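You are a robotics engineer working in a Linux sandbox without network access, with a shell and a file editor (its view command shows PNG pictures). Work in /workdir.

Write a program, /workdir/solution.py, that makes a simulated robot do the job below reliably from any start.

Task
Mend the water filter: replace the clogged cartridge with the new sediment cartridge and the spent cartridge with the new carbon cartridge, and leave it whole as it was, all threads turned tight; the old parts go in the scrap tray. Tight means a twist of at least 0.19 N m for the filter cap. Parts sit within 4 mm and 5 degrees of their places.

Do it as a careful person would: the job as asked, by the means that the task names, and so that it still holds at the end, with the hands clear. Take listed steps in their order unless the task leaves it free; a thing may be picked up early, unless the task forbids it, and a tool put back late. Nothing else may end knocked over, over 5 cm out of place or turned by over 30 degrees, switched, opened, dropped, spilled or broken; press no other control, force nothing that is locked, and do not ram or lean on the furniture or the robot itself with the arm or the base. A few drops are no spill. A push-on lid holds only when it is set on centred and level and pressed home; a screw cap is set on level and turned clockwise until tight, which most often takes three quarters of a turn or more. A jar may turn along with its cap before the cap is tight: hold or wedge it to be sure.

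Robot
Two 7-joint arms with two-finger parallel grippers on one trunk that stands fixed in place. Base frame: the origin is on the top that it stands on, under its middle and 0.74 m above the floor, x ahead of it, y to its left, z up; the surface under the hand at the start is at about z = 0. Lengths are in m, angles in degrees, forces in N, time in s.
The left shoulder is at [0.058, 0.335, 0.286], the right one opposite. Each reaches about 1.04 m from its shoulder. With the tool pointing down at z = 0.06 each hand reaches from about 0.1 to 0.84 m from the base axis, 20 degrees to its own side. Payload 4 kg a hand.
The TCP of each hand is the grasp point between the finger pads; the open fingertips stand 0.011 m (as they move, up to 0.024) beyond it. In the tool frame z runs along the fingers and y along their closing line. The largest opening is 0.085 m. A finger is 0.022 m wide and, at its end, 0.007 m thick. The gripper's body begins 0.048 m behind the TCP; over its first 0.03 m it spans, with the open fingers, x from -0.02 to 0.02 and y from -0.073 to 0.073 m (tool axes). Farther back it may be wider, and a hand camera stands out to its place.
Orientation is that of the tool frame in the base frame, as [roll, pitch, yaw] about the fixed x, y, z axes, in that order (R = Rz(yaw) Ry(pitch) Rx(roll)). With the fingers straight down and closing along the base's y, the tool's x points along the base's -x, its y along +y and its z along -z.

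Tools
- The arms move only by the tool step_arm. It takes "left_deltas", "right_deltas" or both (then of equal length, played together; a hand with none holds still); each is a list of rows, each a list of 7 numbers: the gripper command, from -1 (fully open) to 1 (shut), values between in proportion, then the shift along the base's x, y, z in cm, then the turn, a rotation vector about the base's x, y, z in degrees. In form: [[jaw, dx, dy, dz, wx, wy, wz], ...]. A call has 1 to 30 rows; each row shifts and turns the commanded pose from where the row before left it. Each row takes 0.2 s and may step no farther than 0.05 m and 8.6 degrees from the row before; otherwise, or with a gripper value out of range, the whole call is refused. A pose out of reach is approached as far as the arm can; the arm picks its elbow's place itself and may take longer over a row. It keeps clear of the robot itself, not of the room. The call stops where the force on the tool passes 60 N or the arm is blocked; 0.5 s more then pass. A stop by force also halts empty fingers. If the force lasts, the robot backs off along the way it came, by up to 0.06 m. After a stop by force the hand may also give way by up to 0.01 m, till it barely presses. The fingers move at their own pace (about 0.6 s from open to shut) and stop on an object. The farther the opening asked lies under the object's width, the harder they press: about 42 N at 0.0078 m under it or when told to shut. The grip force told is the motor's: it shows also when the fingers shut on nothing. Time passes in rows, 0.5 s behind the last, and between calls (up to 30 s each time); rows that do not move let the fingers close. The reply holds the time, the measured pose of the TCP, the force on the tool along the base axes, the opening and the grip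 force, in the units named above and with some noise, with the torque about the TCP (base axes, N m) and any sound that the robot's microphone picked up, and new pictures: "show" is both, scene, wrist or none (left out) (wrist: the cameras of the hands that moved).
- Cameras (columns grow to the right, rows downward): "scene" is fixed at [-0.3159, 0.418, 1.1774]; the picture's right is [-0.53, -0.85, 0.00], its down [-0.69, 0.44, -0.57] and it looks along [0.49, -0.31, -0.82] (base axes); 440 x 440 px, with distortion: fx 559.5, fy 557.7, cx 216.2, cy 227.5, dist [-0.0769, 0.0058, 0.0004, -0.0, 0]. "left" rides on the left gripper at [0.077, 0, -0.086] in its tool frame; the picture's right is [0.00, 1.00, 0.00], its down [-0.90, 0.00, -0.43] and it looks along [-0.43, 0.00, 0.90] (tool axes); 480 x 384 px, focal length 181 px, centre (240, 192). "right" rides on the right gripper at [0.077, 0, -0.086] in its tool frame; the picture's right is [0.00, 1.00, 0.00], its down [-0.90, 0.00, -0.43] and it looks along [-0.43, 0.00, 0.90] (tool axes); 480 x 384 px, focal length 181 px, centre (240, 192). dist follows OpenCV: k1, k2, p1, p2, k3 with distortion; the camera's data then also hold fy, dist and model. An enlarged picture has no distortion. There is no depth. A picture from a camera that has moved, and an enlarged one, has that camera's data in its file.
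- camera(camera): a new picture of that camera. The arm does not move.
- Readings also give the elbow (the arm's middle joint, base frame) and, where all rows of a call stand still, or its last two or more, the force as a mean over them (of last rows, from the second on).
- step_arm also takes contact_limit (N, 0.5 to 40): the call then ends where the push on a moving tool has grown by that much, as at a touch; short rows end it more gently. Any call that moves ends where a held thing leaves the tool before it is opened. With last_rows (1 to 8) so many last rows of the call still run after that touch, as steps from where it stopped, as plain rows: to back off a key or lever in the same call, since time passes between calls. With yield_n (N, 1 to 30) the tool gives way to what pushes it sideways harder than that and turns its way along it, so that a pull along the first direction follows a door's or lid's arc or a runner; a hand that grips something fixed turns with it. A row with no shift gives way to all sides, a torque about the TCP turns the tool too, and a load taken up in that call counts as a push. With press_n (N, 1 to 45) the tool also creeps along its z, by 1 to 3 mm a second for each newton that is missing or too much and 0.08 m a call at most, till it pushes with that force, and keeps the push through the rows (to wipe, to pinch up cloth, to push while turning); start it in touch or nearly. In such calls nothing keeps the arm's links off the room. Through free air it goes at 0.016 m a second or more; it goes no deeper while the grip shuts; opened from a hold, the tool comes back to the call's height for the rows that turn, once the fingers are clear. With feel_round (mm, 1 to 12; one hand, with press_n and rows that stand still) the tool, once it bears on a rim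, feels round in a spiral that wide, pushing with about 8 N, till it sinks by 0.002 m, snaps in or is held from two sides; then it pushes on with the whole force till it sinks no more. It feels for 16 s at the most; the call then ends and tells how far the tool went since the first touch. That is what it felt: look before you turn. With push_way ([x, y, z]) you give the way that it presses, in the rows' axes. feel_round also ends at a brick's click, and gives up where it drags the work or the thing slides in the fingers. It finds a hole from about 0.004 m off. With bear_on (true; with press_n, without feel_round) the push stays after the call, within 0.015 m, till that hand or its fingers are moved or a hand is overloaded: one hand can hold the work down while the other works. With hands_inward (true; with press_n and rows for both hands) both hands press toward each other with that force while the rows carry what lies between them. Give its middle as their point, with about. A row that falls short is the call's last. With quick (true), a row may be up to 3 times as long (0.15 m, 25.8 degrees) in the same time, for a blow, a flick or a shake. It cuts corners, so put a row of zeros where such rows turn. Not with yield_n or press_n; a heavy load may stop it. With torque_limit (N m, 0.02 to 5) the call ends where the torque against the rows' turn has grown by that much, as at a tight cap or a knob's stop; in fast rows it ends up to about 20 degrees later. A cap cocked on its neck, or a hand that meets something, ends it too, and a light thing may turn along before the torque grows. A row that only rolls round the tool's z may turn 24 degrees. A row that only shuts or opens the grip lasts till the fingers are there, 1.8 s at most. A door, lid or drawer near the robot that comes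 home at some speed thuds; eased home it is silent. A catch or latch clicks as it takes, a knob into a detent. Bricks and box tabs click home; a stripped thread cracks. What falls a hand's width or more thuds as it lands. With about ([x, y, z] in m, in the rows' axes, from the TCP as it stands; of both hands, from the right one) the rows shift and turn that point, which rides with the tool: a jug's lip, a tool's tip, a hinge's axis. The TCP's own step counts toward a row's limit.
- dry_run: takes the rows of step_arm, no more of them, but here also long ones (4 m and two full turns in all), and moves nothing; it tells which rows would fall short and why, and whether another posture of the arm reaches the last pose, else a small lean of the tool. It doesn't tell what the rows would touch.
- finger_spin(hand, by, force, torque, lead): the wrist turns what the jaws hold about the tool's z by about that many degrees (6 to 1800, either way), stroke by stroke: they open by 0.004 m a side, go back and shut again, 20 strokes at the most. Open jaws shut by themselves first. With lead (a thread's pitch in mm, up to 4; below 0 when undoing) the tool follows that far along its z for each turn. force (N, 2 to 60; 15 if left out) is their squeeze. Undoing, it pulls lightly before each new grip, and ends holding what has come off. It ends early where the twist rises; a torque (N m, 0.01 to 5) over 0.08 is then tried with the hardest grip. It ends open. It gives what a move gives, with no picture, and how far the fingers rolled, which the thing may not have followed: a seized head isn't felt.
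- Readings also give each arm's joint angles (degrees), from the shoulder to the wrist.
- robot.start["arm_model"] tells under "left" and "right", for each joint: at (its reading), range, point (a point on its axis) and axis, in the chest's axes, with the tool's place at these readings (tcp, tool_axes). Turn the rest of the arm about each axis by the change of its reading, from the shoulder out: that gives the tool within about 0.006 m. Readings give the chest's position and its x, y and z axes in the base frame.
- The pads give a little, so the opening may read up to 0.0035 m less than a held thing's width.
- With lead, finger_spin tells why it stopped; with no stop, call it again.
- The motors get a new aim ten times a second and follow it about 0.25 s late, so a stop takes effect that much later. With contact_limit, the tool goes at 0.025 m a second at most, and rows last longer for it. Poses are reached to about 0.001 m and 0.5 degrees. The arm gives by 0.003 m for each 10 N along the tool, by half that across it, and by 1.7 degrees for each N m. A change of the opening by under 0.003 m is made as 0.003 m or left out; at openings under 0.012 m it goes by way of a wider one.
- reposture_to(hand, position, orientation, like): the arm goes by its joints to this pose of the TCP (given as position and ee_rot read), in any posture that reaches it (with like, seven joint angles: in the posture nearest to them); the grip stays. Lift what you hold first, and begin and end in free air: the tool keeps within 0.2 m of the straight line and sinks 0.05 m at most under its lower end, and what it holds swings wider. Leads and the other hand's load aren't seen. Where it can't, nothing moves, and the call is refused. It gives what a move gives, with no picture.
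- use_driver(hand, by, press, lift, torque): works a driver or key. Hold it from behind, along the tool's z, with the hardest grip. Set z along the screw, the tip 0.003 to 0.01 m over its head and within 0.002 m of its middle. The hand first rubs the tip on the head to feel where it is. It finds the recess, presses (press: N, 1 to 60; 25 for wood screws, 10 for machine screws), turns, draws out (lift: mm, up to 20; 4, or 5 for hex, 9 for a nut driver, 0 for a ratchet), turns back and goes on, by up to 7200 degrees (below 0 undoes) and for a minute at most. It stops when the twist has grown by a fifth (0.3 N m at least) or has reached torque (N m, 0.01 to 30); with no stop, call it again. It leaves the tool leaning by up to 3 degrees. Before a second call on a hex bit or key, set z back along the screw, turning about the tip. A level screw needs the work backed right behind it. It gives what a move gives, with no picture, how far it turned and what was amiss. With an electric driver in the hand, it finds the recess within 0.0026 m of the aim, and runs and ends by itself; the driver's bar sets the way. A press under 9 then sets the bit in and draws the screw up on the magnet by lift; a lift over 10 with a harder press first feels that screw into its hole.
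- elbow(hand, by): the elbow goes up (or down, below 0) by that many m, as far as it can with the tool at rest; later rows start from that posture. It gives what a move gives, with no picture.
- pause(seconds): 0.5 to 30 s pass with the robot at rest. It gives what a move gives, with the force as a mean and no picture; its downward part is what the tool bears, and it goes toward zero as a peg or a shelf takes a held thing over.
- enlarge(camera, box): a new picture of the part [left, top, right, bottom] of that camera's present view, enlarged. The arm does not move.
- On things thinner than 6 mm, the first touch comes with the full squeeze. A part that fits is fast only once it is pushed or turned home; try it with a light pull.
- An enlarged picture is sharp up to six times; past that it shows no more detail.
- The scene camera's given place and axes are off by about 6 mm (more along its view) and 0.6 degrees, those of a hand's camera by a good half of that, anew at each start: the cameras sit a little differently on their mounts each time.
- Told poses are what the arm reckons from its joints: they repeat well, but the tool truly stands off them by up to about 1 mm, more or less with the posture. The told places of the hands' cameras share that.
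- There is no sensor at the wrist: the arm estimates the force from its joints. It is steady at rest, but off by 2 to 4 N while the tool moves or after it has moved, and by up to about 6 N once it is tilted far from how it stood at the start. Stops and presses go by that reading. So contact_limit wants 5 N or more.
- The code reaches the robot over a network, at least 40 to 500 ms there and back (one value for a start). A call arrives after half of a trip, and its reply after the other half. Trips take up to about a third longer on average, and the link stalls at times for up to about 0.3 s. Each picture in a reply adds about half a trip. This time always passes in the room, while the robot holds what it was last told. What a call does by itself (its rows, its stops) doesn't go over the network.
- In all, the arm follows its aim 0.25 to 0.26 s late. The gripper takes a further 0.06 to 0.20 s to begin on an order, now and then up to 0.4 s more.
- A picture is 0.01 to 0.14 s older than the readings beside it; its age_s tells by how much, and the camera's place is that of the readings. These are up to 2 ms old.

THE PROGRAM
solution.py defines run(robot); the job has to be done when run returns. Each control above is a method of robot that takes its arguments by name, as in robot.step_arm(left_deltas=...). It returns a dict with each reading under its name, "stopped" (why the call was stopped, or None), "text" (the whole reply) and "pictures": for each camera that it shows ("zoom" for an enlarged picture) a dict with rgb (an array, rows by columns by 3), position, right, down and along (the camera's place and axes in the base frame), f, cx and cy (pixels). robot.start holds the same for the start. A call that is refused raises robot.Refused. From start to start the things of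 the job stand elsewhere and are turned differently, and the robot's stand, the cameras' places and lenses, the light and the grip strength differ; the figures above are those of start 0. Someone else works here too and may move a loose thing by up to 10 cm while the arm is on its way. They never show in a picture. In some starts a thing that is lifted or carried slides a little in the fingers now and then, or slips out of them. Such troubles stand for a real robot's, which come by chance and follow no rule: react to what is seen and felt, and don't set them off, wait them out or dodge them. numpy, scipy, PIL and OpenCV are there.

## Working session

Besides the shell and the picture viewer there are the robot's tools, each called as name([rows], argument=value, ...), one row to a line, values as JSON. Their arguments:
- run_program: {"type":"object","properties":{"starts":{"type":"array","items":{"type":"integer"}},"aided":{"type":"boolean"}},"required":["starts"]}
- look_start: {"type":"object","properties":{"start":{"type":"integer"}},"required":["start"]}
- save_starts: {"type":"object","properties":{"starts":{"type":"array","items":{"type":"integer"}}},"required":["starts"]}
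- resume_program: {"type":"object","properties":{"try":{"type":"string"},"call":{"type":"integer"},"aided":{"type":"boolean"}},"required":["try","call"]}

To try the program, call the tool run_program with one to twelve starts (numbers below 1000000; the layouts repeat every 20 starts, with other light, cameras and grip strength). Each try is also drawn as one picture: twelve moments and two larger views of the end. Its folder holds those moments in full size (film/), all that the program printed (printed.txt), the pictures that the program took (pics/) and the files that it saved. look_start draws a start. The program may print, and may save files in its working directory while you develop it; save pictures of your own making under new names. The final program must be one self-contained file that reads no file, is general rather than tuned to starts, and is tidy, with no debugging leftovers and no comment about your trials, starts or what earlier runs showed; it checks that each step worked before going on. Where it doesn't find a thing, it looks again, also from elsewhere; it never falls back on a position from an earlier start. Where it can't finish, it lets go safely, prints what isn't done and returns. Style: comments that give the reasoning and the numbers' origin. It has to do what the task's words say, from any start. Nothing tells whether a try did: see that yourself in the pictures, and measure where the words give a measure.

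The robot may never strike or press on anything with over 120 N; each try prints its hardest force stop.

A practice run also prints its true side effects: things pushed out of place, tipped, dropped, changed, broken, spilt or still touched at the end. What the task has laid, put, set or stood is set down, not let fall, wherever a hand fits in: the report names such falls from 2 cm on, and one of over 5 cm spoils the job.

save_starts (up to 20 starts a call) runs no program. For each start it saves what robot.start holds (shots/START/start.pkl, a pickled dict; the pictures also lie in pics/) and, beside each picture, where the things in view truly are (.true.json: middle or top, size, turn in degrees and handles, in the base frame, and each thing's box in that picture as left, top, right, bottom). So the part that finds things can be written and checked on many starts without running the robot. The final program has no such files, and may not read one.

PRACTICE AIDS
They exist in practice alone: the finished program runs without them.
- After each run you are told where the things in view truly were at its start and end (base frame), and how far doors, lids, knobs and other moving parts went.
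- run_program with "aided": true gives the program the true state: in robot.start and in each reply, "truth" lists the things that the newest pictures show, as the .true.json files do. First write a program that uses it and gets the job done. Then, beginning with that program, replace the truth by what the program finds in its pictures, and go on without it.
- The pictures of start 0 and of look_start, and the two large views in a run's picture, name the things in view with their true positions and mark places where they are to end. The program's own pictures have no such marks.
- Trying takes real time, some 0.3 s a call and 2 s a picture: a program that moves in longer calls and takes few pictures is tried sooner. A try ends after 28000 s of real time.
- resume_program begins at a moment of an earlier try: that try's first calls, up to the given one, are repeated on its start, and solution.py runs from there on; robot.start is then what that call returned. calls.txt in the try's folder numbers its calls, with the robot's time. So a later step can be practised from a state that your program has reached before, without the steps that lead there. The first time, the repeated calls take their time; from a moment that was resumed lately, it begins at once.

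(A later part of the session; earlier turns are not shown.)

```bash
cd /workdir && cat src/b_arm.py
```

```text
# -------------------------------------------------------------------------------------------------------------- arms

WIDE_OPEN = 0.085
FINGER_REACH = 0.0255       # how far under the TCP the shut fingers' corners come at any lean
UPPER_ARM, FOREARM, HAND = 0.4208, 0.3146, 0.3095       # from the arm model: shoulder, elbow, wrist, TCP
FINGERS_DOWN = np.diag([1.0, -1.0, -1.0])               # the camera is then on the side of +x
# Leaning by 40, the hand has its camera 17 mm over the table. From there to -50 it tips a part by a quarter turn.
LEANS = (0, 15, -15, 30, -30, 40, -50)

Pose = namedtuple('Pose', 'position axes')


class Trouble(Exception):
    """A step has not gone as it should."""


def raised(pose, by):
    return Pose(pose.position + by * UP, pose.axes)


def level_with(pose, height):
    return Pose(at_height(pose.position, height), pose.axes)


def tool_axes(yaw, lean=0):
    """Fingers down, with the camera toward `yaw`. A lean tips the wrist toward the camera's side."""
    return turn(yaw * UP) @ turn([0, lean, 0]) @ FINGERS_DOWN


def yaw_and_lean(axes):
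    """Splits tool axes into a yaw and a rotation vector that is applied before it."""
    lean = swing(-UP, axes[:, 2])
    yaw = bearing(turn(-lean) @ axes[:, 0])
    return yaw, turn(-yaw * UP) @ lean


def resting(axis):
    """The most upright way to put down a part whose top points this way in the tool's frame: its tilt, and the
    hand's lean for that."""
    slant = np.degrees(np.arctan2(axis[0], -axis[2]))
    ways = [(tilt, wrapped(tilt - slant)) for tilt in (0, 90, -90, 180)]
    return min(ways, key=lambda way: max(min(LEANS) - way[1], way[1] - max(LEANS), 5))      # 5 for a swing in the grip


def hand_spheres(pose, opening):
    """The hand as spheres (x, y, z, radius)."""
    half = opening / 2
    pads = [(x, half + 0.0035, z, 0.006) for x, z in product((-0.006, 0.006), (0.016, 0.002))]
    pairs = pads + [(0, half + 0.010, -0.018, 0.014), (0, 0.036 + half / 2.5, -0.048, 0.022), (0, 0.048, -0.072, 0.025),
                    (0.083, 0.024, -0.098, 0.028)]
    spheres = np.array([(x, side * y, z, radius) for x, y, z, radius in pairs for side in (1, -1)]
                       + [(0.045, 0, -0.115, 0.03), (0, 0, -0.085, 0.04)]
                       + [(0, 0, -z, 0.048) for z in np.arange(0.13, HAND + 0.02, 0.045)])
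    return np.column_stack([pose.position + spheres[:, :3] @ pose.axes.T, spheres[:, 3]])


class Arm:
    """One arm with its hand and camera.

    The rows of a call are steps from the commanded pose, which is not told, so it is kept here as `aim`."""

    def __init__(self, robot, side):
        self.robot, self.side = robot, side
        self.sign = 1 if side == 'left' else -1
        self.shoulder = np.array([0.058, 0.335 * self.sign, 0.286])
        self.mount = np.zeros(6)                # how its camera is off the place that is told
        self.parked = False
        self.asked_opening = WIDE_OPEN
        self.held, self.grip = None, None       # the part in the hand, and its (centre, axis) in the tool's frame
        self.note(robot.start)
        self.aim = self.pose

    def note(self, reply):
        axes = Rotation.from_euler('xyz', reply[self.side + '_ee_rot'], degrees=True).as_matrix()
        self.pose = Pose(np.array(reply[self.side + '_position']), axes)
        self.opening = reply[self.side + '_opening']
        joints = reply[self.side + '_joint angles']
        self.wrist_roll = -self.sign * joints[6]
        # How far the first joint is from pointing at the wrist.
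        self.winding = joints[0] + self.sign * self.heading(self.pose.position - HAND * axes[:, 2])
        if self.held:
            part = self.held
            part.centre, part.axis = self.pose.position + axes @ self.grip[0], axes @ self.grip[1]
            if not self.grips(part) or 'left the tool' in (reply['stopped'] or ''):
                self.held, self.aim, part.lost, part.measured = None, self.pose, True, False
                raise Trouble(f'the {part.name} slipped out of the fingers')

    def grips(self, part):
        return abs(self.opening + 0.001 - 2 * part.radius) < 0.004     # the pads give by up to 3.5 mm

    def hold(self, part):
        """Takes it that the part rides with the hand from its present place on. The jaws centre it between them."""
        self.held, part.housing = part, None
        self.grip = (part.centre - self.pose.position) @ self.pose.axes * [1, 0, 1], part.axis_in(self.pose.axes)

    def spheres(self, pose, opening):
        """The room that the hand and its load take at a pose. The load needs 1 cm less round it than the hand."""
        spheres = hand_spheres(pose, opening)
        if not self.held:
            return spheres
        (centre, axis), radius = self.grip, self.held.radius
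        spine = centre + np.outer(np.linspace(-1, 1, 7) * (self.held.half - 0.5 * radius), axis)
        return np.vstack([spheres, np.column_stack([pose.position + spine @ pose.axes.T, [radius - 0.01] * 7])])

    def placing(self, centre, yaw):
        """The pose at this yaw in which the held part can rest with its middle at `centre`."""
        axes = tool_axes(yaw, resting(self.grip[1])[1])
        return Pose(centre - axes @ self.grip[0], axes)

    # What it can reach

    @property
    def needs_unwinding(self):
        """An elbow that swings out winds it by up to 90. With more, the upper arm has tipped over backward."""
        return abs(self.winding) > 100 and not self.held

    def heading(self, point):
        """The yaw at which the wrist's last joint is in the middle of its range over this point."""
        return bearing(point - self.shoulder)

    def posture(self, pose):
        """With the elbow up: how far the wrist is from the shoulder, how far it is bent and how far it is rolled."""
        reach = pose.position - HAND * pose.axes[:, 2] - self.shoulder
        distance, way = np.linalg.norm(reach), unit(reach)
        along = (UPPER_ARM ** 2 - FOREARM ** 2 + distance ** 2) / (2 * distance)
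        elbow = along * way + np.sqrt(max(UPPER_ARM ** 2 - along ** 2, 0)) * unit(UP - way[2] * way)
        forearm = unit(reach - elbow) @ pose.axes
        return distance, np.degrees(np.arccos(forearm[2])), bearing(forearm)

    def reaches(self, pose, most_roll=145):
        """The joints allow 0.243 to 0.735 m, a bend of 117 and a roll of 175. The rest is margin, also because the
        arm sets its elbow as it likes. A wrist right over the shoulder would swing the whole arm round, and one
        more than 0.2 m over the middle would meet the other arm. The first joint ends at 175 too, and only an
        empty arm can be unwound."""
        distance, bend, roll = self.posture(pose)
        wrist = pose.position - HAND * pose.axes[:, 2]
        return (0.26 < distance < 0.705 and 15 < bend < 110 and abs(roll) < most_roll
                and apart(wrist, self.shoulder) > 0.15 and self.sign * wrist[1] > -0.2
                and (not self.held or abs(self.winding - self.sign * self.heading(wrist)) < 170))

    def path(self, start, goal, step):
        """Poses from start to goal. The wrist goes round the shoulder and rolls the way that its joint allows."""
        ends = start, goal
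        (yaw, lean), (last_yaw, last_lean) = (yaw_and_lean(end.axes) for end in ends)
        first, last = (end.position - HAND * end.axes[:, 2] - self.shoulder for end in ends)

        def poses(yaw_change, count):
            for share in np.linspace(0, 1, count + 1):
                # The wrist cannot lean far to every side, so it is upright in the middle of a long turn.
                before, after = np.maximum(1 - (3 if abs(yaw_change) > 45 else 1) * np.array([share, 1 - share]), 0)
                axes = turn((yaw + share * yaw_change) * UP) @ turn(before * lean + after * last_lean) @ FINGERS_DOWN
                radius = (1 - share) * np.hypot(*first[:2]) + share * np.hypot(*last[:2])
                heading = bearing(first) + share * wrapped(bearing(last) - bearing(first))
                wrist = self.shoulder + turn(heading * UP) @ [radius, 0, 0]
                height = (1 - share) * start.position[2] + share * goal.position[2]
                yield Pose(at_height(wrist + HAND * axes[:, 2], height), axes)

        def last_roll(yaw_change):
            rolls = np.unwrap([self.posture(pose)[2] for pose in poses(yaw_change, 16)], period=360)
            return abs(rolls[-1] + 360 * round((self.wrist_roll - rolls[0]) / 360))

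        change = wrapped(last_yaw - yaw)
        if abs(change) > 10 or apart(*(end.position for end in ends)) > 0.05:
            change = min((change, change - 360, change + 360), key=last_roll)
        fine = np.array(self.rows(list(poses(change, 18))))
        shift, angle = (np.linalg.norm(values, axis=1).max() for values in (fine[:, 1:4] / 100, fine[:, 4:]))
        return list(poses(change, max(1, int(np.ceil(18 * max(shift / step, angle / 8))))))     # a row may turn 8.6

    # Moving

    def rows(self, poses):
        jaw = 1 - 2 * self.asked_opening / WIDE_OPEN
        return [[jaw, *(100 * (to.position - at.position)).tolist(),
                 *Rotation.from_matrix(to.axes @ at.axes.T).as_rotvec(degrees=True).tolist()]
                for at, to in zip(poses, poses[1:])]

    def follow(self, poses, **options):
        """Goes from the first pose, which is the aim, through the others. Returns why it was stopped, or None."""
        self.parked = False
        for first in range(0, len(poses) - 1, 30):
            piece = poses[first:first + 31]
            reply = self.robot.step_arm(**{self.side + '_deltas': self.rows(piece)}, **options)
            self.aim = piece[-1]
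            self.note(reply)
            stopped = reply['stopped']
            if stopped and 'on the row' not in stopped:
                self.aim = self.pose
            elif stopped or 'press_n' in options:
                # A touch and a press change only the height; the arm gives 0.3 mm for each newton.
                height = self.pose.position[2] - 0.0003 * options.get('press_n', 0)
                self.aim = level_with(self.aim, height)
            if stopped:
                return stopped
        return None

    def arrived(self, goal):
        return (np.linalg.norm(self.pose.position - goal.position) < 0.004
                and np.linalg.norm(self.pose.axes - goal.axes) < 0.05)      # about 2 degrees

    def move(self, goal, step=0.03):
        """Through free air. A row that is out of reach falls short without a stop, so the arrival is checked."""
        if np.allclose(self.aim.position, goal.position, atol=3e-4) and np.allclose(self.aim.axes, goal.axes, atol=3e-3):
            return
        for _ in range(2):
            poses = self.path(self.aim, goal, step)
            stopped = self.follow(poses + poses[-1:])       # a row at rest lets it settle
            if stopped:
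                raise Trouble(f'the {self.side} arm was stopped: {stopped}')
            # In free air the reading is the aim but for the joints' friction, which is under a millimetre.
            if np.linalg.norm(self.pose.position - goal.position) < 0.0015 and self.arrived(goal):
                return
            self.aim = self.pose
        if not self.arrived(goal):
            raise Trouble(f'the {self.side} arm did not reach its goal')

    def feel(self, distance, limit=6, step=0.004):
        """Goes slowly up or down till it is held back. Tells whether it was. A limit under 5 N trips by itself."""
        goal = raised(self.aim, distance)
        count = int(np.ceil(abs(distance) / step))
        stopped = self.follow([raised(self.aim, by) for by in np.linspace(0, distance, count + 1)], contact_limit=limit)
        if not stopped and not self.arrived(goal):
            self.aim = self.pose
            raise Trouble(f'the {self.side} arm did not reach its goal')
        return bool(stopped)

    def roll(self, angle, rise=0.0, **options):
        """Turns the upright tool anticlockwise as seen from above. A row may roll 24 degrees."""
        count = int(np.ceil(abs(angle) / 23.5))
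        return self.follow([Pose(self.aim.position + share * rise * UP, turn(share * angle * UP) @ self.aim.axes)
                            for share in np.linspace(0, 1, count + 1)], **options)

    def open_to(self, opening):
        """0 is the full squeeze."""
        self.asked_opening = min(opening, WIDE_OPEN)
        self.follow([self.aim, self.aim])

    def command(self, name, **arguments):
        """One of the controls that move the arm by themselves."""
        reply = getattr(self.robot, name)(hand=self.side, **arguments)
        self.note(reply)
        self.aim = self.pose
        return reply

    # Looking

    def view(self):
        return View(self.robot.camera(camera=self.side)['pictures'][self.side], self.mount, self.opening)

    def enlarge(self, wide, points):
        """An enlarged picture round these points of the present wide one."""
        pixels = wide.project(points)
        low, high = pixels.min(0), pixels.max(0)
        # The box has the picture's shape, 5 to 4; it gains nothing under a sixth of its size.
        half = np.array([5, 4]) * int(np.clip(np.ceil(np.max((high - low) / 2 / [5, 4])), 8, 48))
        middle = np.clip(np.round((low + high) / 2), half, [480, 384] - half).astype(int)
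        reply = self.robot.enlarge(camera=self.side, box=[*(middle - half).tolist(), *(middle + half).tolist()])
        return View(reply['pictures']['zoom'], self.mount, self.opening)
```

```bash
cd /workdir && sed -n 300,366p src/d_job.py; cat src/c_bench.py
```

```text
        self.find(part)
        arm = self.reach_for(part, self.grasps(part, destinations))
        self.squeeze(arm, part)
        housing = part.housing
        arm.hold(part)
        # The filter weighs about 15 N, so less than that tells whether a cartridge comes out by itself.
        if housing is not None and arm.feel(0.006, limit=12, step=0.003):
            arm.held, part.housing, part.centre = None, housing, at_height(part.centre, SEATED)
            raise Trouble(f'the {part.name} is stuck')
        arm.move(level_with(arm.aim, carrying_height(part)), step=0.025)
        return arm

    def fetch(self, part, destinations):
        """Ends with the part in a hand that can put it at one of the destinations. Where a grasp is no good for that,
        the part is put on the table, as upright as can be, and taken again."""
        for _ in range(5):
            arm = self.pick(part, destinations)
            tilt, lean = resting(arm.grip[1])
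            if serves(arm, destinations) and tilt == 0 and abs(lean) < 35:
                return arm
            self.set_aside(arm, destinations)
        raise Trouble(f'the {part.name} cannot be brought to its place')

    # Putting

    def can_be_righted(self, arm, pose):
        """Whether the held part, put down at this pose, is upright or will be more so after the next grasp."""
        tilt, later = tilt_left(arm.held, arm.pose.axes), copy(arm.held)
        later.centre, later.axis = pose.position + pose.axes @ arm.grip[0], pose.axes @ arm.grip[1]
        way = tilt and self.choose(self.grasps(later), arm.held)
        return not tilt or way and tilt_left(later, way.pose.axes) < tilt

    def carry(self, arm, centres):
        """Brings the held part over the first of these places for its middle that the hand can get at, and 35 mm
        back from there, so that it does not hide the place from the camera. Returns the place."""
        poses = (arm.placing(centre, arm.heading(centre) + by) for centre, by in product(centres, TURNS))
        way = self.choose((Way(arm, pose, just_clear(arm.held)) for pose in poses
                           if arm.reaches(pose) and self.can_be_righted(arm, pose)), arm.held, loaded=True)
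        if not way:
            raise Trouble(f'there is no place for the {arm.held.name}')
        position, axes = way.pose
        back = -0.035 * np.cross(UP, axes[:, 1])
        hover = Pose(at_height(position + back, carrying_height(arm.held)), axes)
        self.travel(arm, hover if arm.reaches(hover) else level_with(way.pose, hover.position[2]))
        return position + axes @ arm.grip[0]

    @staticmethod
    def lower(arm, centre, clear):
        """Lowers the held part till it touches, slowly from `clear` over its place. Returns how much too high it is."""
        pose = arm.placing(centre, yaw_and_lean(arm.aim.axes)[0])
        arm.move(level_with(pose, arm.aim.position[2]))
        arm.move(raised(pose, clear))
        if not arm.feel(-clear - 0.008, step=0.005 if clear > 0.1 else 0.003):
            raise Trouble(f'the {arm.held.name} did not come to rest')
        return arm.held.centre[2] - centre[2]

    @staticmethod
    def withdraw(arm):
        """Opens the fingers no more than they need, till they are over the things."""
        if not arm.asked_opening:
            arm.open_to(arm.opening + 0.015)
        arm.move(level_with(arm.aim, max(arm.aim.position[2], carrying_height(None))))
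        arm.open_to(WIDE_OPEN)

    def release(self, arm, height, housing=None):
        """Lets go of a part that rests with its middle at this height, and sees from above that it has stayed."""
        part, arm.held = arm.held, None
# ------------------------------------------------------------------------------------------------------------- bench

# The robot's fixed parts as columns. The mast leans backward from its foot.
MAST = np.array([[0, 0, 0.06, 0, 0.11], [-0.09, 0, 0.115, 0, 1]])
ROBOT = np.vstack([MAST, grid([0.06], [0.33, -0.33], [0.06], [0], [0.35])])
GOOD_FIT = 0.62     # a part that is there has edges under 0.7 of its outline or more
FAINT_FIT = 0.48    # what is clear or white against the plate has them under 0.6; a wrong place under up to 0.38
MOVED = 0.13        # somebody may move a thing by 0.1 m; the rest is for the error of its last place


def table(step):
    """Points all over the table, as far as the arms reach."""
    return grid(np.arange(0, 0.8, step), span(0.7, step), [0])


def disc(centre, radius):
    return np.vstack([ring(centre, UP, share * radius, 12)[0] for share in (0.3, 0.65, 1)])


class Bench:
    """What stands where, as the pictures have shown it."""

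    def __init__(self):
        # The leaflet comes first: until it is known, a corner of it looks like the filter's plate.
        self.leaflet, self.filter, self.tray = self.fixtures = [make_leaflet(), make_filter(), make_tray()]
        self.caps = [Part('first cap', ('blue',)), Part('second cap', ('blue',))]
        self.old = [Part('clogged cartridge', ('brown',), is_old=True),
                    Part('spent cartridge', ('grey', 'white', 'olive'), is_old=True)]
        self.new = [Part('sediment cartridge', ('white',)), Part('carbon cartridge', ('black', 'coal', 'green'))]
        self.parts = self.caps + self.old + self.new
        # The caps and old cartridges are found with the filter. Which old one is which shows once it is open.
        for housing, (cap, old) in enumerate(zip(self.caps, self.old)):
            for part, height in ((cap, CAP_HOME), (old, SEATED)):
                part.housing, part.centre, part.lost, part.measured = housing, height * UP, False, True
        self.cells = table(0.02)
        self.bare = np.zeros(len(self.cells), bool)     # the cells where wood was seen last
        self.table = np.zeros((2, 2))       # its least and its greatest x and y, as far as it has been seen

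    def housing(self, number):
        return self.filter.placed(HOUSINGS)[number]

    def move_filter(self, pose):
        self.filter.pose, self.filter.lost = pose, False
        for part in self.parts:
            if part.housing is not None:
                part.centre = at_height(self.housing(part.housing), part.centre[2])

    def fix_housing(self, number, place):
        """One housing has been measured; the filter then points from there to where the other was."""
        housings = self.filter.placed(HOUSINGS)
        housings[number] = at_height(place, 0)
        yaw = bearing(housings[0] - housings[1]) - 90
        self.move_filter(at_height(housings[number] - turn(yaw * UP) @ HOUSINGS[number], yaw))

    def housings_under(self, part):
        """The free housings that a part may have dropped into or onto. The hand goes on by up to 8 cm after a slip."""
        taken = [other.housing for other in self.parts if other.is_cap == part.is_cap]
        return [number for number in (0, 1) if number not in taken and apart(part.centre, self.housing(number)) < 0.08]

    def in_tray(self, points):
        return self.tray.within(points, TRAY_HALF - 0.015)

    def on_plate(self, points):
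        return self.filter.within(points, PLATE_HALF, PLATE_AHEAD)

    def restings(self, part, places):
        """The poses in which a part may rest at these places, as (centres, axes): standing, and lying."""
        heights = TRAY_FLOOR * self.in_tray(places) + PLATE_TOP * self.on_plate(places)
        grounds = np.column_stack([places[:, :2], heights])
        ways = turn(np.outer(range(0, 180, 15), UP)) @ [1.0, 0, 0]
        return [(grounds + part.half * UP, UP),
                (np.repeat(grounds + part.radius * UP, len(ways), 0), np.tile(ways, (len(places), 1)))]

    def columns(self, without=None):
        """The room that the known things take, the robot aside."""
        things = self.fixtures + [part for part in self.parts if part.housing is None or not self.filter.lost]
        return np.vstack([np.empty((0, 5))] + [it.columns() for it in things if not it.lost and it is not without])

    def free_places(self, part, near):
        """Places on bare table where a hand has room round the part, the nearest first."""
        places = self.cells[self.bare & (self.cells[:, 0] > 0.17) & (apart(self.cells[:, None], ROBOT).min(1) > 0.2)]
        places = places[np.argsort(apart(places, near))]
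        # Besides the room for the fingers, 5 cm to anything that is not wood keeps it off the table's edge.
        places = places[apart(places[:, None], self.cells[~self.bare]).min(1) > 0.05]
        spheres = np.column_stack([places, np.full(len(places), part.radius)])
        return places[gaps(spheres, np.vstack([self.columns(part), ROBOT])) > 0.06]

    def tray_places(self):
        """Toward the tray's corners, which leaves the hand room for a second cartridge."""
        return self.tray.placed(np.vstack([grid([out, -out], [-out, out], [TRAY_FLOOR]) for out in (0.045, 0.06)]))

    def room_at_sides(self, spheres):
        """How near the spheres come to the mast, or to the wall that may stand at the table's far edge."""
        return min(gaps(spheres, MAST).min(), self.table[1, 0] - np.max(spheres[:, 0] + spheres[:, 3]))

    def update(self, view, skipped=()):
        """Takes from a wide picture whatever it tells, but nothing about the skipped parts."""
        self.measure_table(view)
        for fixture in self.fixtures:
            view.cover(np.vstack([self.columns(fixture), ROBOT]), 0.004)
            self.track_fixture(fixture, view)
        for part in self.parts:
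            # A cartridge seen through a housing must not pass for a loose one, so the filter has to be known.
            if part.housing is None and part not in skipped and not self.filter.lost:
                self.cover_others(view, part)
                self.track_part(part, view)
        view.cover(np.vstack([self.columns(), ROBOT]), 0.008)
        wood, seen = view.share(('wood',), self.cells[:, None])
        self.bare[seen > 0] = wood[seen > 0] > 0

    def measure_table(self, view):
        wooden = np.sort(self.cells[view.share(('wood',), self.cells[:, None])[0] > 0, :2], axis=0)
        if len(wooden) > 10:        # a few cells may be strays
            self.table = np.array([np.minimum(self.table[0], wooden[4]), np.maximum(self.table[1], wooden[-5])])

    def track_fixture(self, fixture, view):
        """In the right place the likeness is about 0.8 or more, and it drops by 0.3 for each centimetre."""
        present = 0 if fixture.lost else fixture.likeness(view, fixture.pose)
        gain = 0.25 if fixture is self.filter else 0.1      # the filter's place is measured better by its housings
        if not present < 1 - gain:
            return
        places = self.cells if fixture.lost else self.cells[apart(self.cells, fixture.pose) < MOVED]
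        likeness, pose = fixture.search(view, (places[:, None] + np.outer(fixture.turns, UP)).reshape(-1, 3))
        if likeness < max(present + gain, 0.65):
            return
        if fixture is not self.filter:
            fixture.pose, fixture.lost = pose, False
        elif self.is_filter(view, pose):
            self.move_filter(pose)

    def is_filter(self, view, pose):
        """Whether a white patch is the filter in a new place. A lost one is known by the caps that are on, or else by
        being near where it was."""
        feet = self.filter.placed(HOUSINGS, pose)
        if not self.filter.lost:    # glare on the table widens the patch by up to a centimetre
            return apart(feet, self.filter.placed(HOUSINGS)).max() > 0.015
        tops = [disc(at_height(feet[cap.housing], cap.centre[2] + cap.half / 2), CAP_RADIUS / 2)
                for cap in self.caps if cap.housing is not None and not cap.lost]
        if not tops:
            return apart(pose, self.filter.pose) < MOVED
        return np.min(view.share(('blue',), np.array(tops))) > 0.7

    def cover_others(self, view, part):
        """Leaves in sight where the part may be. It can be told from the plate and the tray unless it is white."""
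        columns = np.vstack([self.columns(part), ROBOT])
        view.cover(columns[(columns[:, 4] > TRAY_RIM) | ('white' in part.colours)], 0.008)

    def track_part(self, part, view):
        """In the right place the likeness is over 0.7. An old cartridge shows too little colour from above."""
        present = 0 if part.lost else part.likeness(view, part.centre, part.axis)
        if not present < (0.3 if part.measured else 0.75) or part.is_old and not part.lost:
            return
        places = table(0.008)
        places = places[np.all((places[:, :2] >= self.table[0]) & (places[:, :2] <= self.table[1]), 1)]
        if not part.lost:
            places = places[apart(places, part.centre) < MOVED]
        standing, lying = self.restings(part, places)
        found = [part.search(view, *standing)]
        if part.centre is not None and (part.lost or part.lying):
            # It may have fallen. Seen aslant, standing and lying look alike, and standing is the likelier.
            likeness, centre, axis = part.search(view, *lying)
            found.append((likeness - 0.05, centre, axis))
        likeness, centre, axis = max(found, key=lambda result: result[0])
        if likeness > max(present + 0.15, 0.6):
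            part.centre, part.axis, part.lost, part.measured = centre, axis, False, False

    def measure_mouth(self, number, zoom, held):
        """Measures an open housing past the held part. Tells whether it was there."""
        foot, reach, hidden = self.housing(number), 0.014, held.columns()
        zoom.cover(hidden, 0.0015)
        for part in self.parts:
            # A cartridge in it has far stronger edges than clear plastic. The housing is within its play.
            if part.housing == number:
                quality, centre, _ = part.fit(zoom, reach)
                if quality < FAINT_FIT:
                    return False
                foot, reach = at_height(centre, 0), BORE_RADIUS - CARTRIDGE_RADIUS
                zoom.cover(np.vstack([hidden, [*foot[:2], CARTRIDGE_RADIUS, NECK_TOP, SEATED_TOP]]), 0.0015)
        feet = foot + offsets(span(reach, 0.001), span(reach, 0.001), [0])
        quality, foot, _ = zoom.fit(mouth_outline, feet, UP, (0.002, 0.002, 0.0002))
        if quality > FAINT_FIT:
            self.fix_housing(number, foot)
        return quality > FAINT_FIT

    def examine(self, part, wide, zoom):
        """Settles how a loose part rests: as it is thought to, or standing or lying where its colours are."""
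        self.cover_others(wide, part)
        places = part.centre + offsets(span(0.06, 0.005), span(0.06, 0.005), [0])
        poses = [(part.centre, part.axis)] + [part.search(wide, *poses)[1:] for poses in self.restings(part, places)]
        if part.is_cap:
            poses += [(centre, -axis) for centre, axis in poses[1:]]
        guesses = [copy(part) for _ in poses]
        for guess, pose in zip(guesses, poses):
            guess.centre, guess.axis = pose
        (quality, *pose), guess = max(((guess.fit(zoom, 0.01), guess) for guess in guesses), key=lambda x: x[0][0])
        if quality < GOOD_FIT:
            part.lost = True
            return
        part.centre, part.axis = guess.centre, guess.axis
        part.settle(*pose)
        if part.is_cap and not part.lying:
            part.axis = -UP if part.open_upward(zoom) else UP
```

```bash
cd /workdir && cat src/a_vision.py
```

```text
"""Mends the water filter in the order of its leaflet: caps off, old cartridges out, new ones in, caps on.

The parts are all cylinders of known size. Each is found by its colours in a wide picture of a hand camera and then
measured by its edges in an enlarged one. Every step starts from where its part is seen to be, so a step that goes
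wrong (a thing moved, slid or slipped) is simply taken again. Lengths are in m, angles in degrees, forces in N.
"""
from collections import namedtuple
from contextlib import suppress
from copy import copy
from functools import cached_property, partial
from itertools import product

import cv2
import numpy as np
from scipy.optimize import least_squares
from scipy.spatial.transform import Rotation

UP = np.array([0.0, 0.0, 1.0])

# Sizes of the product, measured in pictures. Heights are over the table.
CAP_RADIUS, CAP_LENGTH, CAP_BEVEL, CAP_BORE = 0.029, 0.046, 0.003, 0.0257
CARTRIDGE_RADIUS, CARTRIDGE_LENGTH, CARTRIDGE_BEVEL = 0.0195, 0.125, 0.0013
HOLE_RADIUS, END_PIECE = 0.0059, 0.008      # a cartridge's hole, and the length of its coloured ends
BEVEL_STEEPNESS = 4 / 3                     # a bevel's height over its width
PLATE_HALF, PLATE_TOP, PLATE_AHEAD = np.array([0.064, 0.114]), 0.034, 0.010
HOUSINGS = np.array([[0, 0.058, 0], [0, -0.058, 0]])    # from their common middle
BORE_RADIUS, NECK_TOP = 0.0222, 0.135
COLLAR_RADIUS, COLLAR_TOP, COLLAR_HALF = 0.029, 0.123, 0.002
SEATED = 0.1005                             # middle of a cartridge on its seat
SEATED_TOP = SEATED + CARTRIDGE_LENGTH / 2
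PITCH, THREAD_TURNS = 0.003, 3
CAP_HOME = COLLAR_TOP + CAP_LENGTH / 2      # middle of a cap that is screwed down
CAP_SET_ON = CAP_HOME + PITCH * THREAD_TURNS
TRAY_HALF, TRAY_RIM, TRAY_FLOOR = np.array([0.095, 0.100]), 0.035, 0.004
LEAFLET_HALF, LEAFLET_TOP, LEAFLET_SLOPE = np.array([0.097, 0.210]), 0.265, 1.6

# Colours as (red over green, blue over green, lightness), in logarithms and relative to the table's wood in the
# same picture: that takes out the light and the camera's cast.
COLOURS = {'wood': (0, 0, 0), 'white': (-0.19, 0.33, 0.15), 'grey': (-0.08, 0.27, -0.7), 'black': (-0.13, 0.29, -1.3),
           'blue': (-0.48, 0.72, -0.25), 'red': (0.76, 0.28, -0.35), 'green': (-1.0, -0.07, -0.3),
           'brown': (0.25, -0.17, -0.6), 'olive': (-0.36, 0.14, 0.0), 'coal': (-0.23, 0.4, -0.9)}


# ---------------------------------------------------------------------------------------------------------- geometry

def unit(vector):
    return vector / np.maximum(np.linalg.norm(vector, axis=-1, keepdims=True), 1e-9)


def dot(a, b):
    return np.sum(a * b, -1, keepdims=True)


def turn(vector):
    """The rotation matrix of a rotation vector."""
    return Rotation.from_rotvec(vector, degrees=True).as_matrix()


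def swing(start, end):
    """The shortest rotation vector that turns one unit vector into another."""
    axis = np.cross(start, end)
    return unit(axis) * np.degrees(np.arctan2(np.linalg.norm(axis), start @ end))


def bearing(vector):
    return np.degrees(np.arctan2(vector[1], vector[0]))


def wrapped(angle):
    return (angle + 180) % 360 - 180


def at_height(point, z):
    return np.array([point[0], point[1], z])


def apart(a, b):
    """Distance as seen from above."""
    return np.linalg.norm(np.asarray(a)[..., :2] - np.asarray(b)[..., :2], axis=-1)


def grid(*ranges):
    """All combinations of the values, one to a row."""
    return np.stack(np.meshgrid(*ranges, indexing='ij'), -1).reshape(-1, len(ranges)).astype(float)


def span(half, step):
    """Values from -half to half, zero among them."""
    return np.linspace(-half, half, 2 * max(1, round(half / step)) + 1)


def offsets(*ranges):
    """Like grid, but the smallest come first."""
    steps = grid(*ranges)
    return steps[np.argsort(np.abs(steps).sum(1))]


def border(half, z):
    """Points round a level rectangle, about 2 cm apart."""
    return np.vstack([grid(span(half[0], 0.02), [-half[1], half[1]], [z]),
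                      grid([-half[0], half[0]], span(half[1], 0.02), [z])])


def arc(centre, axis, first, radius, angles):
    """Points and tangents on circles; the angles are in radians from the direction `first`."""
    spoke = np.cos(angles) * first + np.sin(angles) * np.cross(axis, first)
    points = centre + radius * spoke
    return points, np.broadcast_to(np.cross(axis, spoke), points.shape)


def ring(centre, axis, radius, count):
    first = unit(np.cross(axis, [0.36, 0.48, 0.8]))      # any direction that is not a part's axis
    return arc(centre, axis, first, radius, np.linspace(0, 2 * np.pi, count, endpoint=False)[:, None])


def joined(curves):
    return tuple(np.concatenate(column, axis=-2) for column in zip(*curves))


def silhouette(eye, centre, axis, radius, half, count, bevels=(0, 0)):
    """Points and tangents round the outline that cylinders show to the eye. The bevels are those of top and foot."""
    height = dot(eye - centre, axis)
    across = eye - centre - height * axis
    off_axis = np.linalg.norm(across, axis=-1, keepdims=True)
    end_on = off_axis < radius
    graze = np.where(end_on, np.pi / 2, np.arccos(radius / np.maximum(off_axis, radius)))
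    share = np.linspace(-0.92, 0.92, count)[:, None]
    curves = []
    for end, bevel in zip((1, -1), bevels):
        # Where the end face shows, its far rim is the outline, otherwise its near rim.
        face_seen = end * height > half
        middle = centre + end * (half - BEVEL_STEEPNESS * bevel) * axis
        angles = np.where(face_seen, np.pi + share * (np.pi - graze), share * graze)
        points, tangents = arc(middle, axis, unit(across), radius, angles)
        spokes = (points - middle) / radius
        bevel_seen = dot(BEVEL_STEEPNESS * spokes + end * axis, eye - points) > 0
        curves.append((points + (bevel_seen != face_seen) * bevel * (BEVEL_STEEPNESS * end * axis - spokes), tangents))
    for side in (1, -1):
        points = arc(centre + share[::2] * half * axis, axis, unit(across), radius, side * graze)[0]
        curves.append((points, np.broadcast_to(axis, points.shape)))
    points, tangents = joined(curves)
    # Seen end-on, the whole outline is the rim of the nearer end.
    rim = np.sign(height) * (half - BEVEL_STEEPNESS * np.where(height > 0, *bevels))
    return points + end_on * (rim - dot(points - centre, axis)) * axis, tangents


def gaps(spheres, columns):
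    """How far each sphere (x, y, z, radius) is from the nearest upright column (x, y, radius, foot, top)."""
    beside = apart(spheres[:, None], columns) - columns[:, 2]
    above = spheres[:, None, 2] - columns[:, 4]
    return np.hypot(np.maximum(beside, 0), np.maximum(above, 0)).min(1) - spheres[:, 3]


# ---------------------------------------------------------------------------------------------------------- pictures

class View:
    """One picture of a hand camera, with the place that it was taken from."""

    def __init__(self, picture, mount, opening):
        self.picture = picture
        self.rgb = cv2.GaussianBlur(picture['rgb'].astype(np.float32), (0, 0), 0.8)
        self.middle = np.array([picture['cx'], picture['cy']]) - 0.5     # pixels are counted by their middles
        self.told_axes = np.array([picture[key] for key in ('right', 'down', 'along')]).T
        # `mount` is the camera's own shift and turn from the place that is told.
        self.eye = picture['position'] + self.told_axes @ mount[:3]
        self.axes = self.told_axes @ turn(mount[3:])
        rows, columns = np.indices(self.rgb.shape[:2])
        right, down = (columns - self.middle[0]) / picture['f'], (rows - self.middle[1]) / picture['f']
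        # The fingertips are 0.125 m off and show from a slope of 0.18 down, the palm from 0.71; 8 mm for the mount.
        self.past_hand = (down < 0.1) | (down < 0.64) & (np.abs(right) < (opening / 2 - 0.008) / 0.125)
        self.clear = self.past_hand.astype(np.uint8)

    def project(self, points):
        local = (points - self.eye) @ self.axes
        return local[..., :2] / np.maximum(local[..., 2:], 0.01) * self.picture['f'] + self.middle

    def pixel_size(self, points):
        return max((points.reshape(-1, 3).mean(0) - self.eye) @ self.axes[:, 2], 0.01) / self.picture['f']

    def cover(self, columns, margin):
        """From now on, what these columns (x, y, radius, foot, top) hide counts as out of sight."""
        self.clear = self.past_hand.astype(np.uint8)
        columns = np.minimum(columns, [np.inf] * 4 + [self.eye[2] - 0.03])     # nothing higher is in the picture
        spokes = ring(np.zeros(3), UP, 1, 16)[0] * (columns[:, None, 2:3] + margin)
        rims = np.hstack([columns[:, None, [0, 1, end]] + spokes for end in (3, 4)])
        for rim in np.round(self.project(rims)).astype(np.int32):
            cv2.fillConvexPoly(self.clear, cv2.convexHull(rim), 0)

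    def sample(self, image, pixels):
        """The image's values at these pixels, and 1 where they are in sight."""
        height, width = self.clear.shape
        columns, rows = np.moveaxis(np.round(pixels).astype(int), -1, 0)
        inside = (columns >= 0) & (columns < width) & (rows >= 0) & (rows < height)
        index = np.clip(rows, 0, height - 1), np.clip(columns, 0, width - 1)
        return image[index], self.clear[index] * inside

    @cached_property
    def tints(self):
        """Every pixel's colour in the terms of COLOURS."""
        red, green, blue = np.moveaxis(self.rgb + 1, -1, 0)
        # Wide limits round the hue of the wood, which fills much of any wide picture.
        woody = (red > 1.15 * green) & (red < 1.65 * green) & (red > 1.5 * blue) & (red < 4 * blue) & (red > 50)
        wood = np.median(self.rgb[woody] if woody.any() else self.rgb.reshape(-1, 3), axis=0)
        red, green, blue = np.moveaxis(np.log((self.rgb + 8) / (wood + 8)), -1, 0)   # 8 calms the grain in the dark
        return np.stack([red - green, blue - green, (red + green + blue) / 3], -1)

    @cached_property
    def labels(self):
        """Every pixel's nearest colour. Shadows change the lightness, so it counts less than the hue."""
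        misses = (self.tints[..., None, :] - np.array(list(COLOURS.values()))) * [1, 1, 0.3]
        return np.sum(misses ** 2, -1).argmin(-1)

    def share(self, colours, points):
        """For each set of points: the share of those in sight that has one of the colours, and the share in sight."""
        labels, seen = self.sample(self.labels, self.project(points))
        hits = np.array([name in colours for name in COLOURS])[labels] * seen
        return hits.sum(-1) / np.maximum(seen.sum(-1), 1), seen.mean(-1)

    def contrast(self, inner, outer):
        """Likewise the share of pairs of points that differ in colour. The wood's grain makes up to 0.12."""
        (inner, seen), (outer, also_seen) = (self.sample(self.tints, self.project(it)) for it in (inner, outer))
        seen = seen & also_seen
        hits = (np.linalg.norm((outer - inner) * [1, 1, 0.6], axis=-1) > 0.15) * seen
        return hits.sum(-1) / np.maximum(seen.sum(-1), 1), seen.mean(-1)

    def normals(self, points, tangents):
        return unit(self.project(points + 1e-4 * tangents) - self.project(points))[..., ::-1] * [1, -1]

    def sharpest(self, points, tangents):
        """Which of these outlines have the clearest change across them, judged over three widths."""
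        pixels, normals, best = self.project(points), self.normals(points, tangents), set()
        for width in (0.0005, 0.0012, 0.0025):
            step = normals * max(1.5, width / self.pixel_size(points))
            inner, inner_seen = self.sample(self.rgb, pixels - step)
            outer, outer_seen = self.sample(self.rgb, pixels + step)
            change = np.linalg.norm(outer - inner, axis=-1) / (np.linalg.norm(outer + inner, axis=-1) / 2 + 20)
            # Strong edges count no more than fair ones, and a hidden point as a faint one.
            best.add(np.where(inner_seen & outer_seen, np.tanh(change / 0.12), 0.25).mean(-1).argmax())
        return best

    def edges(self, points, tangents, reach):
        """The sharpest edge within reach of each point: its pixel, its normal and a weight (0 if hidden or faint)."""
        pixels, normals = self.project(points), self.normals(points, tangents)
        steps = span(max(2.0, reach / self.pixel_size(points)) + 1.5, 0.5)
        line = (pixels[:, None] + steps[:, None] * normals[:, None]).astype(np.float32)
        profile = cv2.remap(self.rgb, line[..., 0], line[..., 1], cv2.INTER_LINEAR, borderMode=cv2.BORDER_REPLICATE)
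        slope = np.linalg.norm(profile[:, 4:] - profile[:, :-4], axis=-1)
        peak = slope[:, 1:-1].argmax(1) + 1
        before, best, after = (slope[np.arange(len(peak)), peak + shift] for shift in (-1, 0, 1))
        between = np.clip((before - after) / 2 / np.minimum(before - 2 * best + after, -1e-6), -1, 1)
        found = pixels + (steps[peak + 2] + between * (steps[1] - steps[0]))[:, None] * normals
        # The grain alone makes slopes of up to about 3 grey levels.
        return found, normals, np.clip((best - 3) / 8, 0, 1) * self.sample(self.rgb, pixels)[1]

    def fit(self, outline, centres, axes, shift, tilt=0.0):
        """Lays outline(eye, centre, axis) on the picture's edges. It starts from the first of the given poses and
        from the likeliest ones, and may be off them by about `shift` (along x, y and z) and `tilt`.

        Returns the share of the outline in sight that has an edge right under it, the centre and the axis."""
        centres, axes = np.broadcast_arrays(centres, axes)
        spread = np.array([*shift, tilt, tilt, tilt])
        size = self.pixel_size(centres)
        noise = max(0.0002 / size, 0.6)     # in pixels: the sizes are known to 0.2 mm, an edge to 0.6 pixels
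        # Points that crowd within 1.5 mm, as on a side that is seen end-on, would outweigh the others.
        pixels = self.project(outline(self.eye, centres[0], axes[0])[0])
        along = np.cumsum(np.linalg.norm(np.diff(pixels, axis=0, prepend=0), axis=1)) * size
        kept = np.unique(along // 0.0015, return_index=True)[1]

        def curve(centre, axis):
            return [values[..., kept, :] for values in outline(self.eye, centre, axis)]

        def settle(start):
            def pose(numbers):
                return centres[start] + (numbers * spread)[:3], turn((numbers * spread)[3:]) @ axes[start]

            def misses(numbers):
                return dot(self.project(curve(*pose(numbers))[0]) - found, normals)[:, 0] / noise

            numbers = np.zeros(6)
            for reach in (0.002, 0.0012, 0.0007, 0.0004):
                found, normals, weights = self.edges(*curve(*pose(numbers)), reach)
                # An edge far off the outline belongs to something else; arcsinh lets it count less.
                numbers = least_squares(lambda x: np.append(weights * np.arcsinh(misses(x)), x), numbers, max_nfev=8).x
            points, tangents = curve(*pose(numbers))
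            found, normals, weights = self.edges(points, tangents, max(0.0012, 4 * size))
            seen = max(self.sample(self.rgb, self.project(points))[1].sum(), len(points) / 3)
            return np.sum((np.abs(misses(numbers)) < 2.5) & (weights > 0.2)) / seen, *pose(numbers)

        starts = {0} | self.sharpest(*curve(centres[:, None], axes[:, None]))
        return max(map(settle, sorted(starts)), key=lambda result: result[0])


# ------------------------------------------------------------------------------------------------------------ things

class Part:
    """A cap or a cartridge. Its axis points to its top, which is a cap's closed end."""

    def __init__(self, name, colours, is_old=False):
        self.name, self.colours, self.is_old = name, colours, is_old
        self.is_cap = name.endswith('cap')
        self.radius = CAP_RADIUS if self.is_cap else CARTRIDGE_RADIUS
        self.half = (CAP_LENGTH if self.is_cap else CARTRIDGE_LENGTH) / 2
        self.centre, self.axis = None, UP
        self.housing = None     # the number of the housing that it is in or on
        self.lost = True        # then its place is only where it was last
        self.measured = False   # whether its edges have been seen in its place, and not just its colours

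    @property
    def upright(self):
        return self.axis[2] > 0.7

    @property
    def lying(self):
        return abs(self.axis[2]) < 0.7

    def doubt(self):
        """It has been touched amiss. If it is loose, it may rest otherwise now."""
        self.measured = self.housing is not None

    def axis_in(self, axes):
        """Its axis in the frame of a hand that holds it. A cartridge's ends are alike; the nearer is its top."""
        axis = unit(self.axis @ axes * [1, 0, 1])
        return axis if self.is_cap or axis[2] < 0 else -axis

    def nearby(self, reach, step, rise=0.0):
        """Its own pose and poses round it, as (centres, axes)."""
        steps = offsets(span(reach, step), span(reach, step), span(rise, 0.004) if rise > 0.002 else [0],
                        span(12, 3) if self.lying else [0])
        return self.centre + steps[:, :3], turn(steps[:, 3:] * UP) @ self.axis

    def surround(self, margin):
        """Points round it; of a cartridge in a housing only round the end that stands out."""
        ends = (self.half, -self.half if self.is_cap or self.housing is None else self.half - END_PIECE)
        return np.vstack([ring(self.centre + end * self.axis, self.axis, self.radius + margin, 12)[0] for end in ends])

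    def outline(self, eye, centre, axis):
        """Points and tangents along the edges that it shows at about its present pose."""
        curves = []
        if self.is_cap or self.housing is None:
            bevels = (CAP_BEVEL, 0) if self.is_cap else (CARTRIDGE_BEVEL, CARTRIDGE_BEVEL)
            curves.append(silhouette(eye, centre, axis, self.radius, self.half, 21, bevels))
        # An end that faces the eye by a slope of 0.1 or more shows a ring within it and a band round it.
        height = self.axis @ (eye - self.centre)
        if abs(height) - self.half > 0.1 * np.linalg.norm(eye - self.centre):
            if not self.is_cap:
                inner, band, bevel = HOLE_RADIUS, END_PIECE, CARTRIDGE_BEVEL
            elif height > 0:
                inner, band, bevel = CAP_RADIUS - CAP_BEVEL, BEVEL_STEEPNESS * CAP_BEVEL, CAP_BEVEL
            else:
                inner, band, bevel = CAP_BORE, 0, 0
            axis = np.sign(height) * axis
            middle = centre + (self.half - band / 2) * axis
            curves += [ring(centre + self.half * axis, axis, inner, 32),
                       silhouette(eye, middle, axis, self.radius, band / 2, 15, (bevel, 0))]
        return joined(curves)

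    def fit(self, view, reach, rise=0.0003):
        """Its pose by its edges, as (quality, centre, axis). Its height is known to about `rise`."""
        return view.fit(self.outline, *self.nearby(reach, 0.002, rise), (0.002, 0.002, rise), 2 if self.lying else 0)

    def settle(self, centre, axis):
        """Takes over a measured pose. What it rests on gives its height and its tilt better than a picture does."""
        self.centre, self.lost, self.measured = at_height(centre, self.centre[2]), False, True
        self.axis = unit(at_height(axis, 0)) if self.lying else np.sign(axis[2]) * UP

    def open_upward(self, view):
        """A cap's closed end is lighter in its middle than at its rim; its open end is far darker there."""
        top = self.centre + self.half * UP
        middle, rim = (np.median(view.sample(view.rgb, view.project(ring(top, UP, radius, 24)[0]))[0][:, 2])
                       for radius in (CAP_RADIUS / 2, (CAP_RADIUS + CAP_BORE) / 2))
        return middle < 0.75 * rim

    def likeness(self, view, centres, axes, margin=0.005):
        """How well each pose has the part's colours within its outline and a change of colour across it: up to 1,
        and nan where too little of it is in sight."""
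        def outline(wider, longer):
            return silhouette(view.eye, centres[..., None, :], axes[..., None, :],
                              self.radius + wider, self.half + longer, 9)[0]
        inside = outline(-margin, -margin - END_PIECE * ('brown' in self.colours))      # those ends look like wood
        core = outline(-self.radius / 2, -self.half / 2)
        coloured, seen = view.share(self.colours, np.concatenate([core, inside], -2))
        edged, seen_across = view.contrast(inside, outline(margin, margin))
        return np.where((seen > 0.55) & (seen_across > 0.4), coloured * edged, np.nan)

    def search(self, view, centres, axes):
        """The best of these poses by its colours, improved nearby: (likeness, centre, axis)."""
        centres, axes = np.broadcast_arrays(centres, axes)
        spine = centres[:, None] + self.half * np.array([[0.6], [0], [-0.6]]) * axes[:, None]
        likely = view.share(self.colours, spine)[0] > 0.5
        if not likely.any():
            return 0, centres[0], axes[0]
        centres, axes = centres[likely], axes[likely]
        best = np.nan_to_num(self.likeness(view, centres, axes, 0.006)).argmax()
        steps = grid(span(0.008, 0.002), span(0.008, 0.002), [0] if axes[best, 2] > 0.99 else span(9, 3))
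        centres, axes = centres[best] + steps * [1, 1, 0], turn(steps * UP) @ axes[best]
        best = np.nan_to_num(self.likeness(view, centres, axes, 0.002)).argmax()
        return np.nan_to_num(self.likeness(view, centres[best], axes[best])), centres[best], axes[best]

    def columns(self):
        """The room that it takes, slice by slice."""
        count = 3 if self.is_cap else 7
        rise = self.half / count * abs(self.axis[2]) + self.radius * np.linalg.norm(self.axis[:2])
        middles = self.centre + np.outer(np.linspace(-1, 1, count) * self.half * (1 - 1 / count), self.axis)
        return np.array([[x, y, self.radius, z - rise, z + rise] for x, y, z in middles])


def mouth_outline(eye, foot, axis):
    """The clearest edges at the top of an open housing."""
    return joined([ring(foot + NECK_TOP * axis, axis, BORE_RADIUS, 48),
                   silhouette(eye, foot + (COLLAR_TOP - COLLAR_HALF) * axis, axis, COLLAR_RADIUS, COLLAR_HALF, 17)])


class Fixture:
    """The filter, the tray or the leaflet: something that stands on the table at a pose (x, y, yaw).

    `shape` is the room that it takes, as columns. `inside` are points that show its colours, `outside` points
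    beside it that do not. `turns` are the yaws at which it is looked for at first."""

    def __init__(self, name, colours, shape, inside, outside, turns):
        self.name, self.colours, self.shape, self.turns = name, colours, shape, turns
        self.inside, self.outside = inside, outside
        self.pose, self.lost = None, True

    def placed(self, points, poses=None):
        """Its own points in the base frame, for its present pose or for each of the given ones."""
        poses = self.pose if poses is None else poses
        return points @ np.swapaxes(turn(poses * UP), -1, -2) + (poses * [1, 1, 0])[..., None, :]

    def within(self, points, half, ahead=0.0):
        """Whether points lie over a rectangle whose middle is `ahead` of its origin."""
        if self.lost:
            return np.zeros(points.shape[:-1], bool)
        own = (points - at_height(self.pose, 0)) @ turn(self.pose * UP)
        return np.all(np.abs(own[..., :2] - [ahead, 0]) < half, -1)

    def likeness(self, view, poses):
        inside, seen = view.share(self.colours, self.placed(self.inside, poses))
        outside, seen_outside = view.share(self.colours, self.placed(self.outside, poses))
        return np.where((seen > 0.6) & (seen_outside > 0.6), inside - outside, np.nan)

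    def search(self, view, poses):
        """The best of these poses by its colours, improved nearby: (likeness, pose)."""
        likely = view.share(self.colours, self.placed(self.inside[::5], poses))[0] > 0.5
        if not likely.any():
            return 0, poses[0]
        pose = poses[likely][np.nan_to_num(self.likeness(view, poses[likely])).argmax()]
        poses = pose + grid(span(0.024, 0.003), span(0.024, 0.003), span(8, 2))
        scores = np.nan_to_num(self.likeness(view, poses))
        return scores.max(), poses[scores >= scores.max() - 0.02].mean(0)

    def columns(self):
        return np.column_stack([self.placed(self.shape[:, :3] * [1, 1, 0])[:, :2], self.shape[:, 2:]])


def slab(half, top):
    """Columns that fill a rectangle."""
    return grid(span(half[0] - 0.01, 0.02), span(half[1] - 0.01, 0.02), [0.014], [0], [top])


def make_filter():
    """Its origin lies between the housings; x points to the tap and y to the inlet."""
    ahead = np.array([PLATE_AHEAD, 0, 0])
    housings = grid([0], HOUSINGS[:, 1], [COLLAR_RADIUS], [0], [NECK_TOP])
    tap = grid([0.056, 0.075, 0.095, 0.112], [0], [0.012], [0], [0.115])
    inlet = [[PLATE_AHEAD, 0.125, 0.012, 0, 0.025]]
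    shape = np.vstack([slab(PLATE_HALF, PLATE_TOP) + [*ahead, 0, 0], housings, tap, inlet])
    return Fixture('filter', ('white', 'blue'), shape, border(PLATE_HALF - 0.008, PLATE_TOP) + ahead,
                   border(PLATE_HALF + 0.016, PLATE_TOP / 2) + ahead, range(-90, 90, 10))


def make_tray():
    rim = np.array([[x, y, 0.008, 0, TRAY_RIM] for x, y, _ in border(TRAY_HALF - 0.003, 0)])
    return Fixture('tray', ('red',), rim, border(TRAY_HALF - 0.010, TRAY_RIM), border(TRAY_HALF + 0.016, TRAY_RIM / 2),
                   range(-40, 50, 10))


def make_leaflet():
    """It faces along its own -x and leans back from its foot."""
    def face(depths, ys):
        return np.array([[depth - LEAFLET_HALF[0], y, max(0, depth) * LEAFLET_SLOPE] for depth, y in grid(depths, ys)])
    shape = slab(LEAFLET_HALF, 0)
    shape[:, 4] = np.minimum((shape[:, 0] + LEAFLET_HALF[0] + 0.01) * LEAFLET_SLOPE, LEAFLET_TOP)
    depths, width = np.linspace(0.01, 0.09, 8), LEAFLET_HALF[1]
    inside = np.vstack([face([0.01], span(width - 0.01, 0.02)), face(depths, [0.01 - width, width - 0.01])])
    outside = np.vstack([face([-0.012], span(width, 0.02)), face(depths, [-0.015 - width, width + 0.015])])
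    return Fixture('leaflet', ('white',), shape, inside, outside, range(-60, 70, 10))
```

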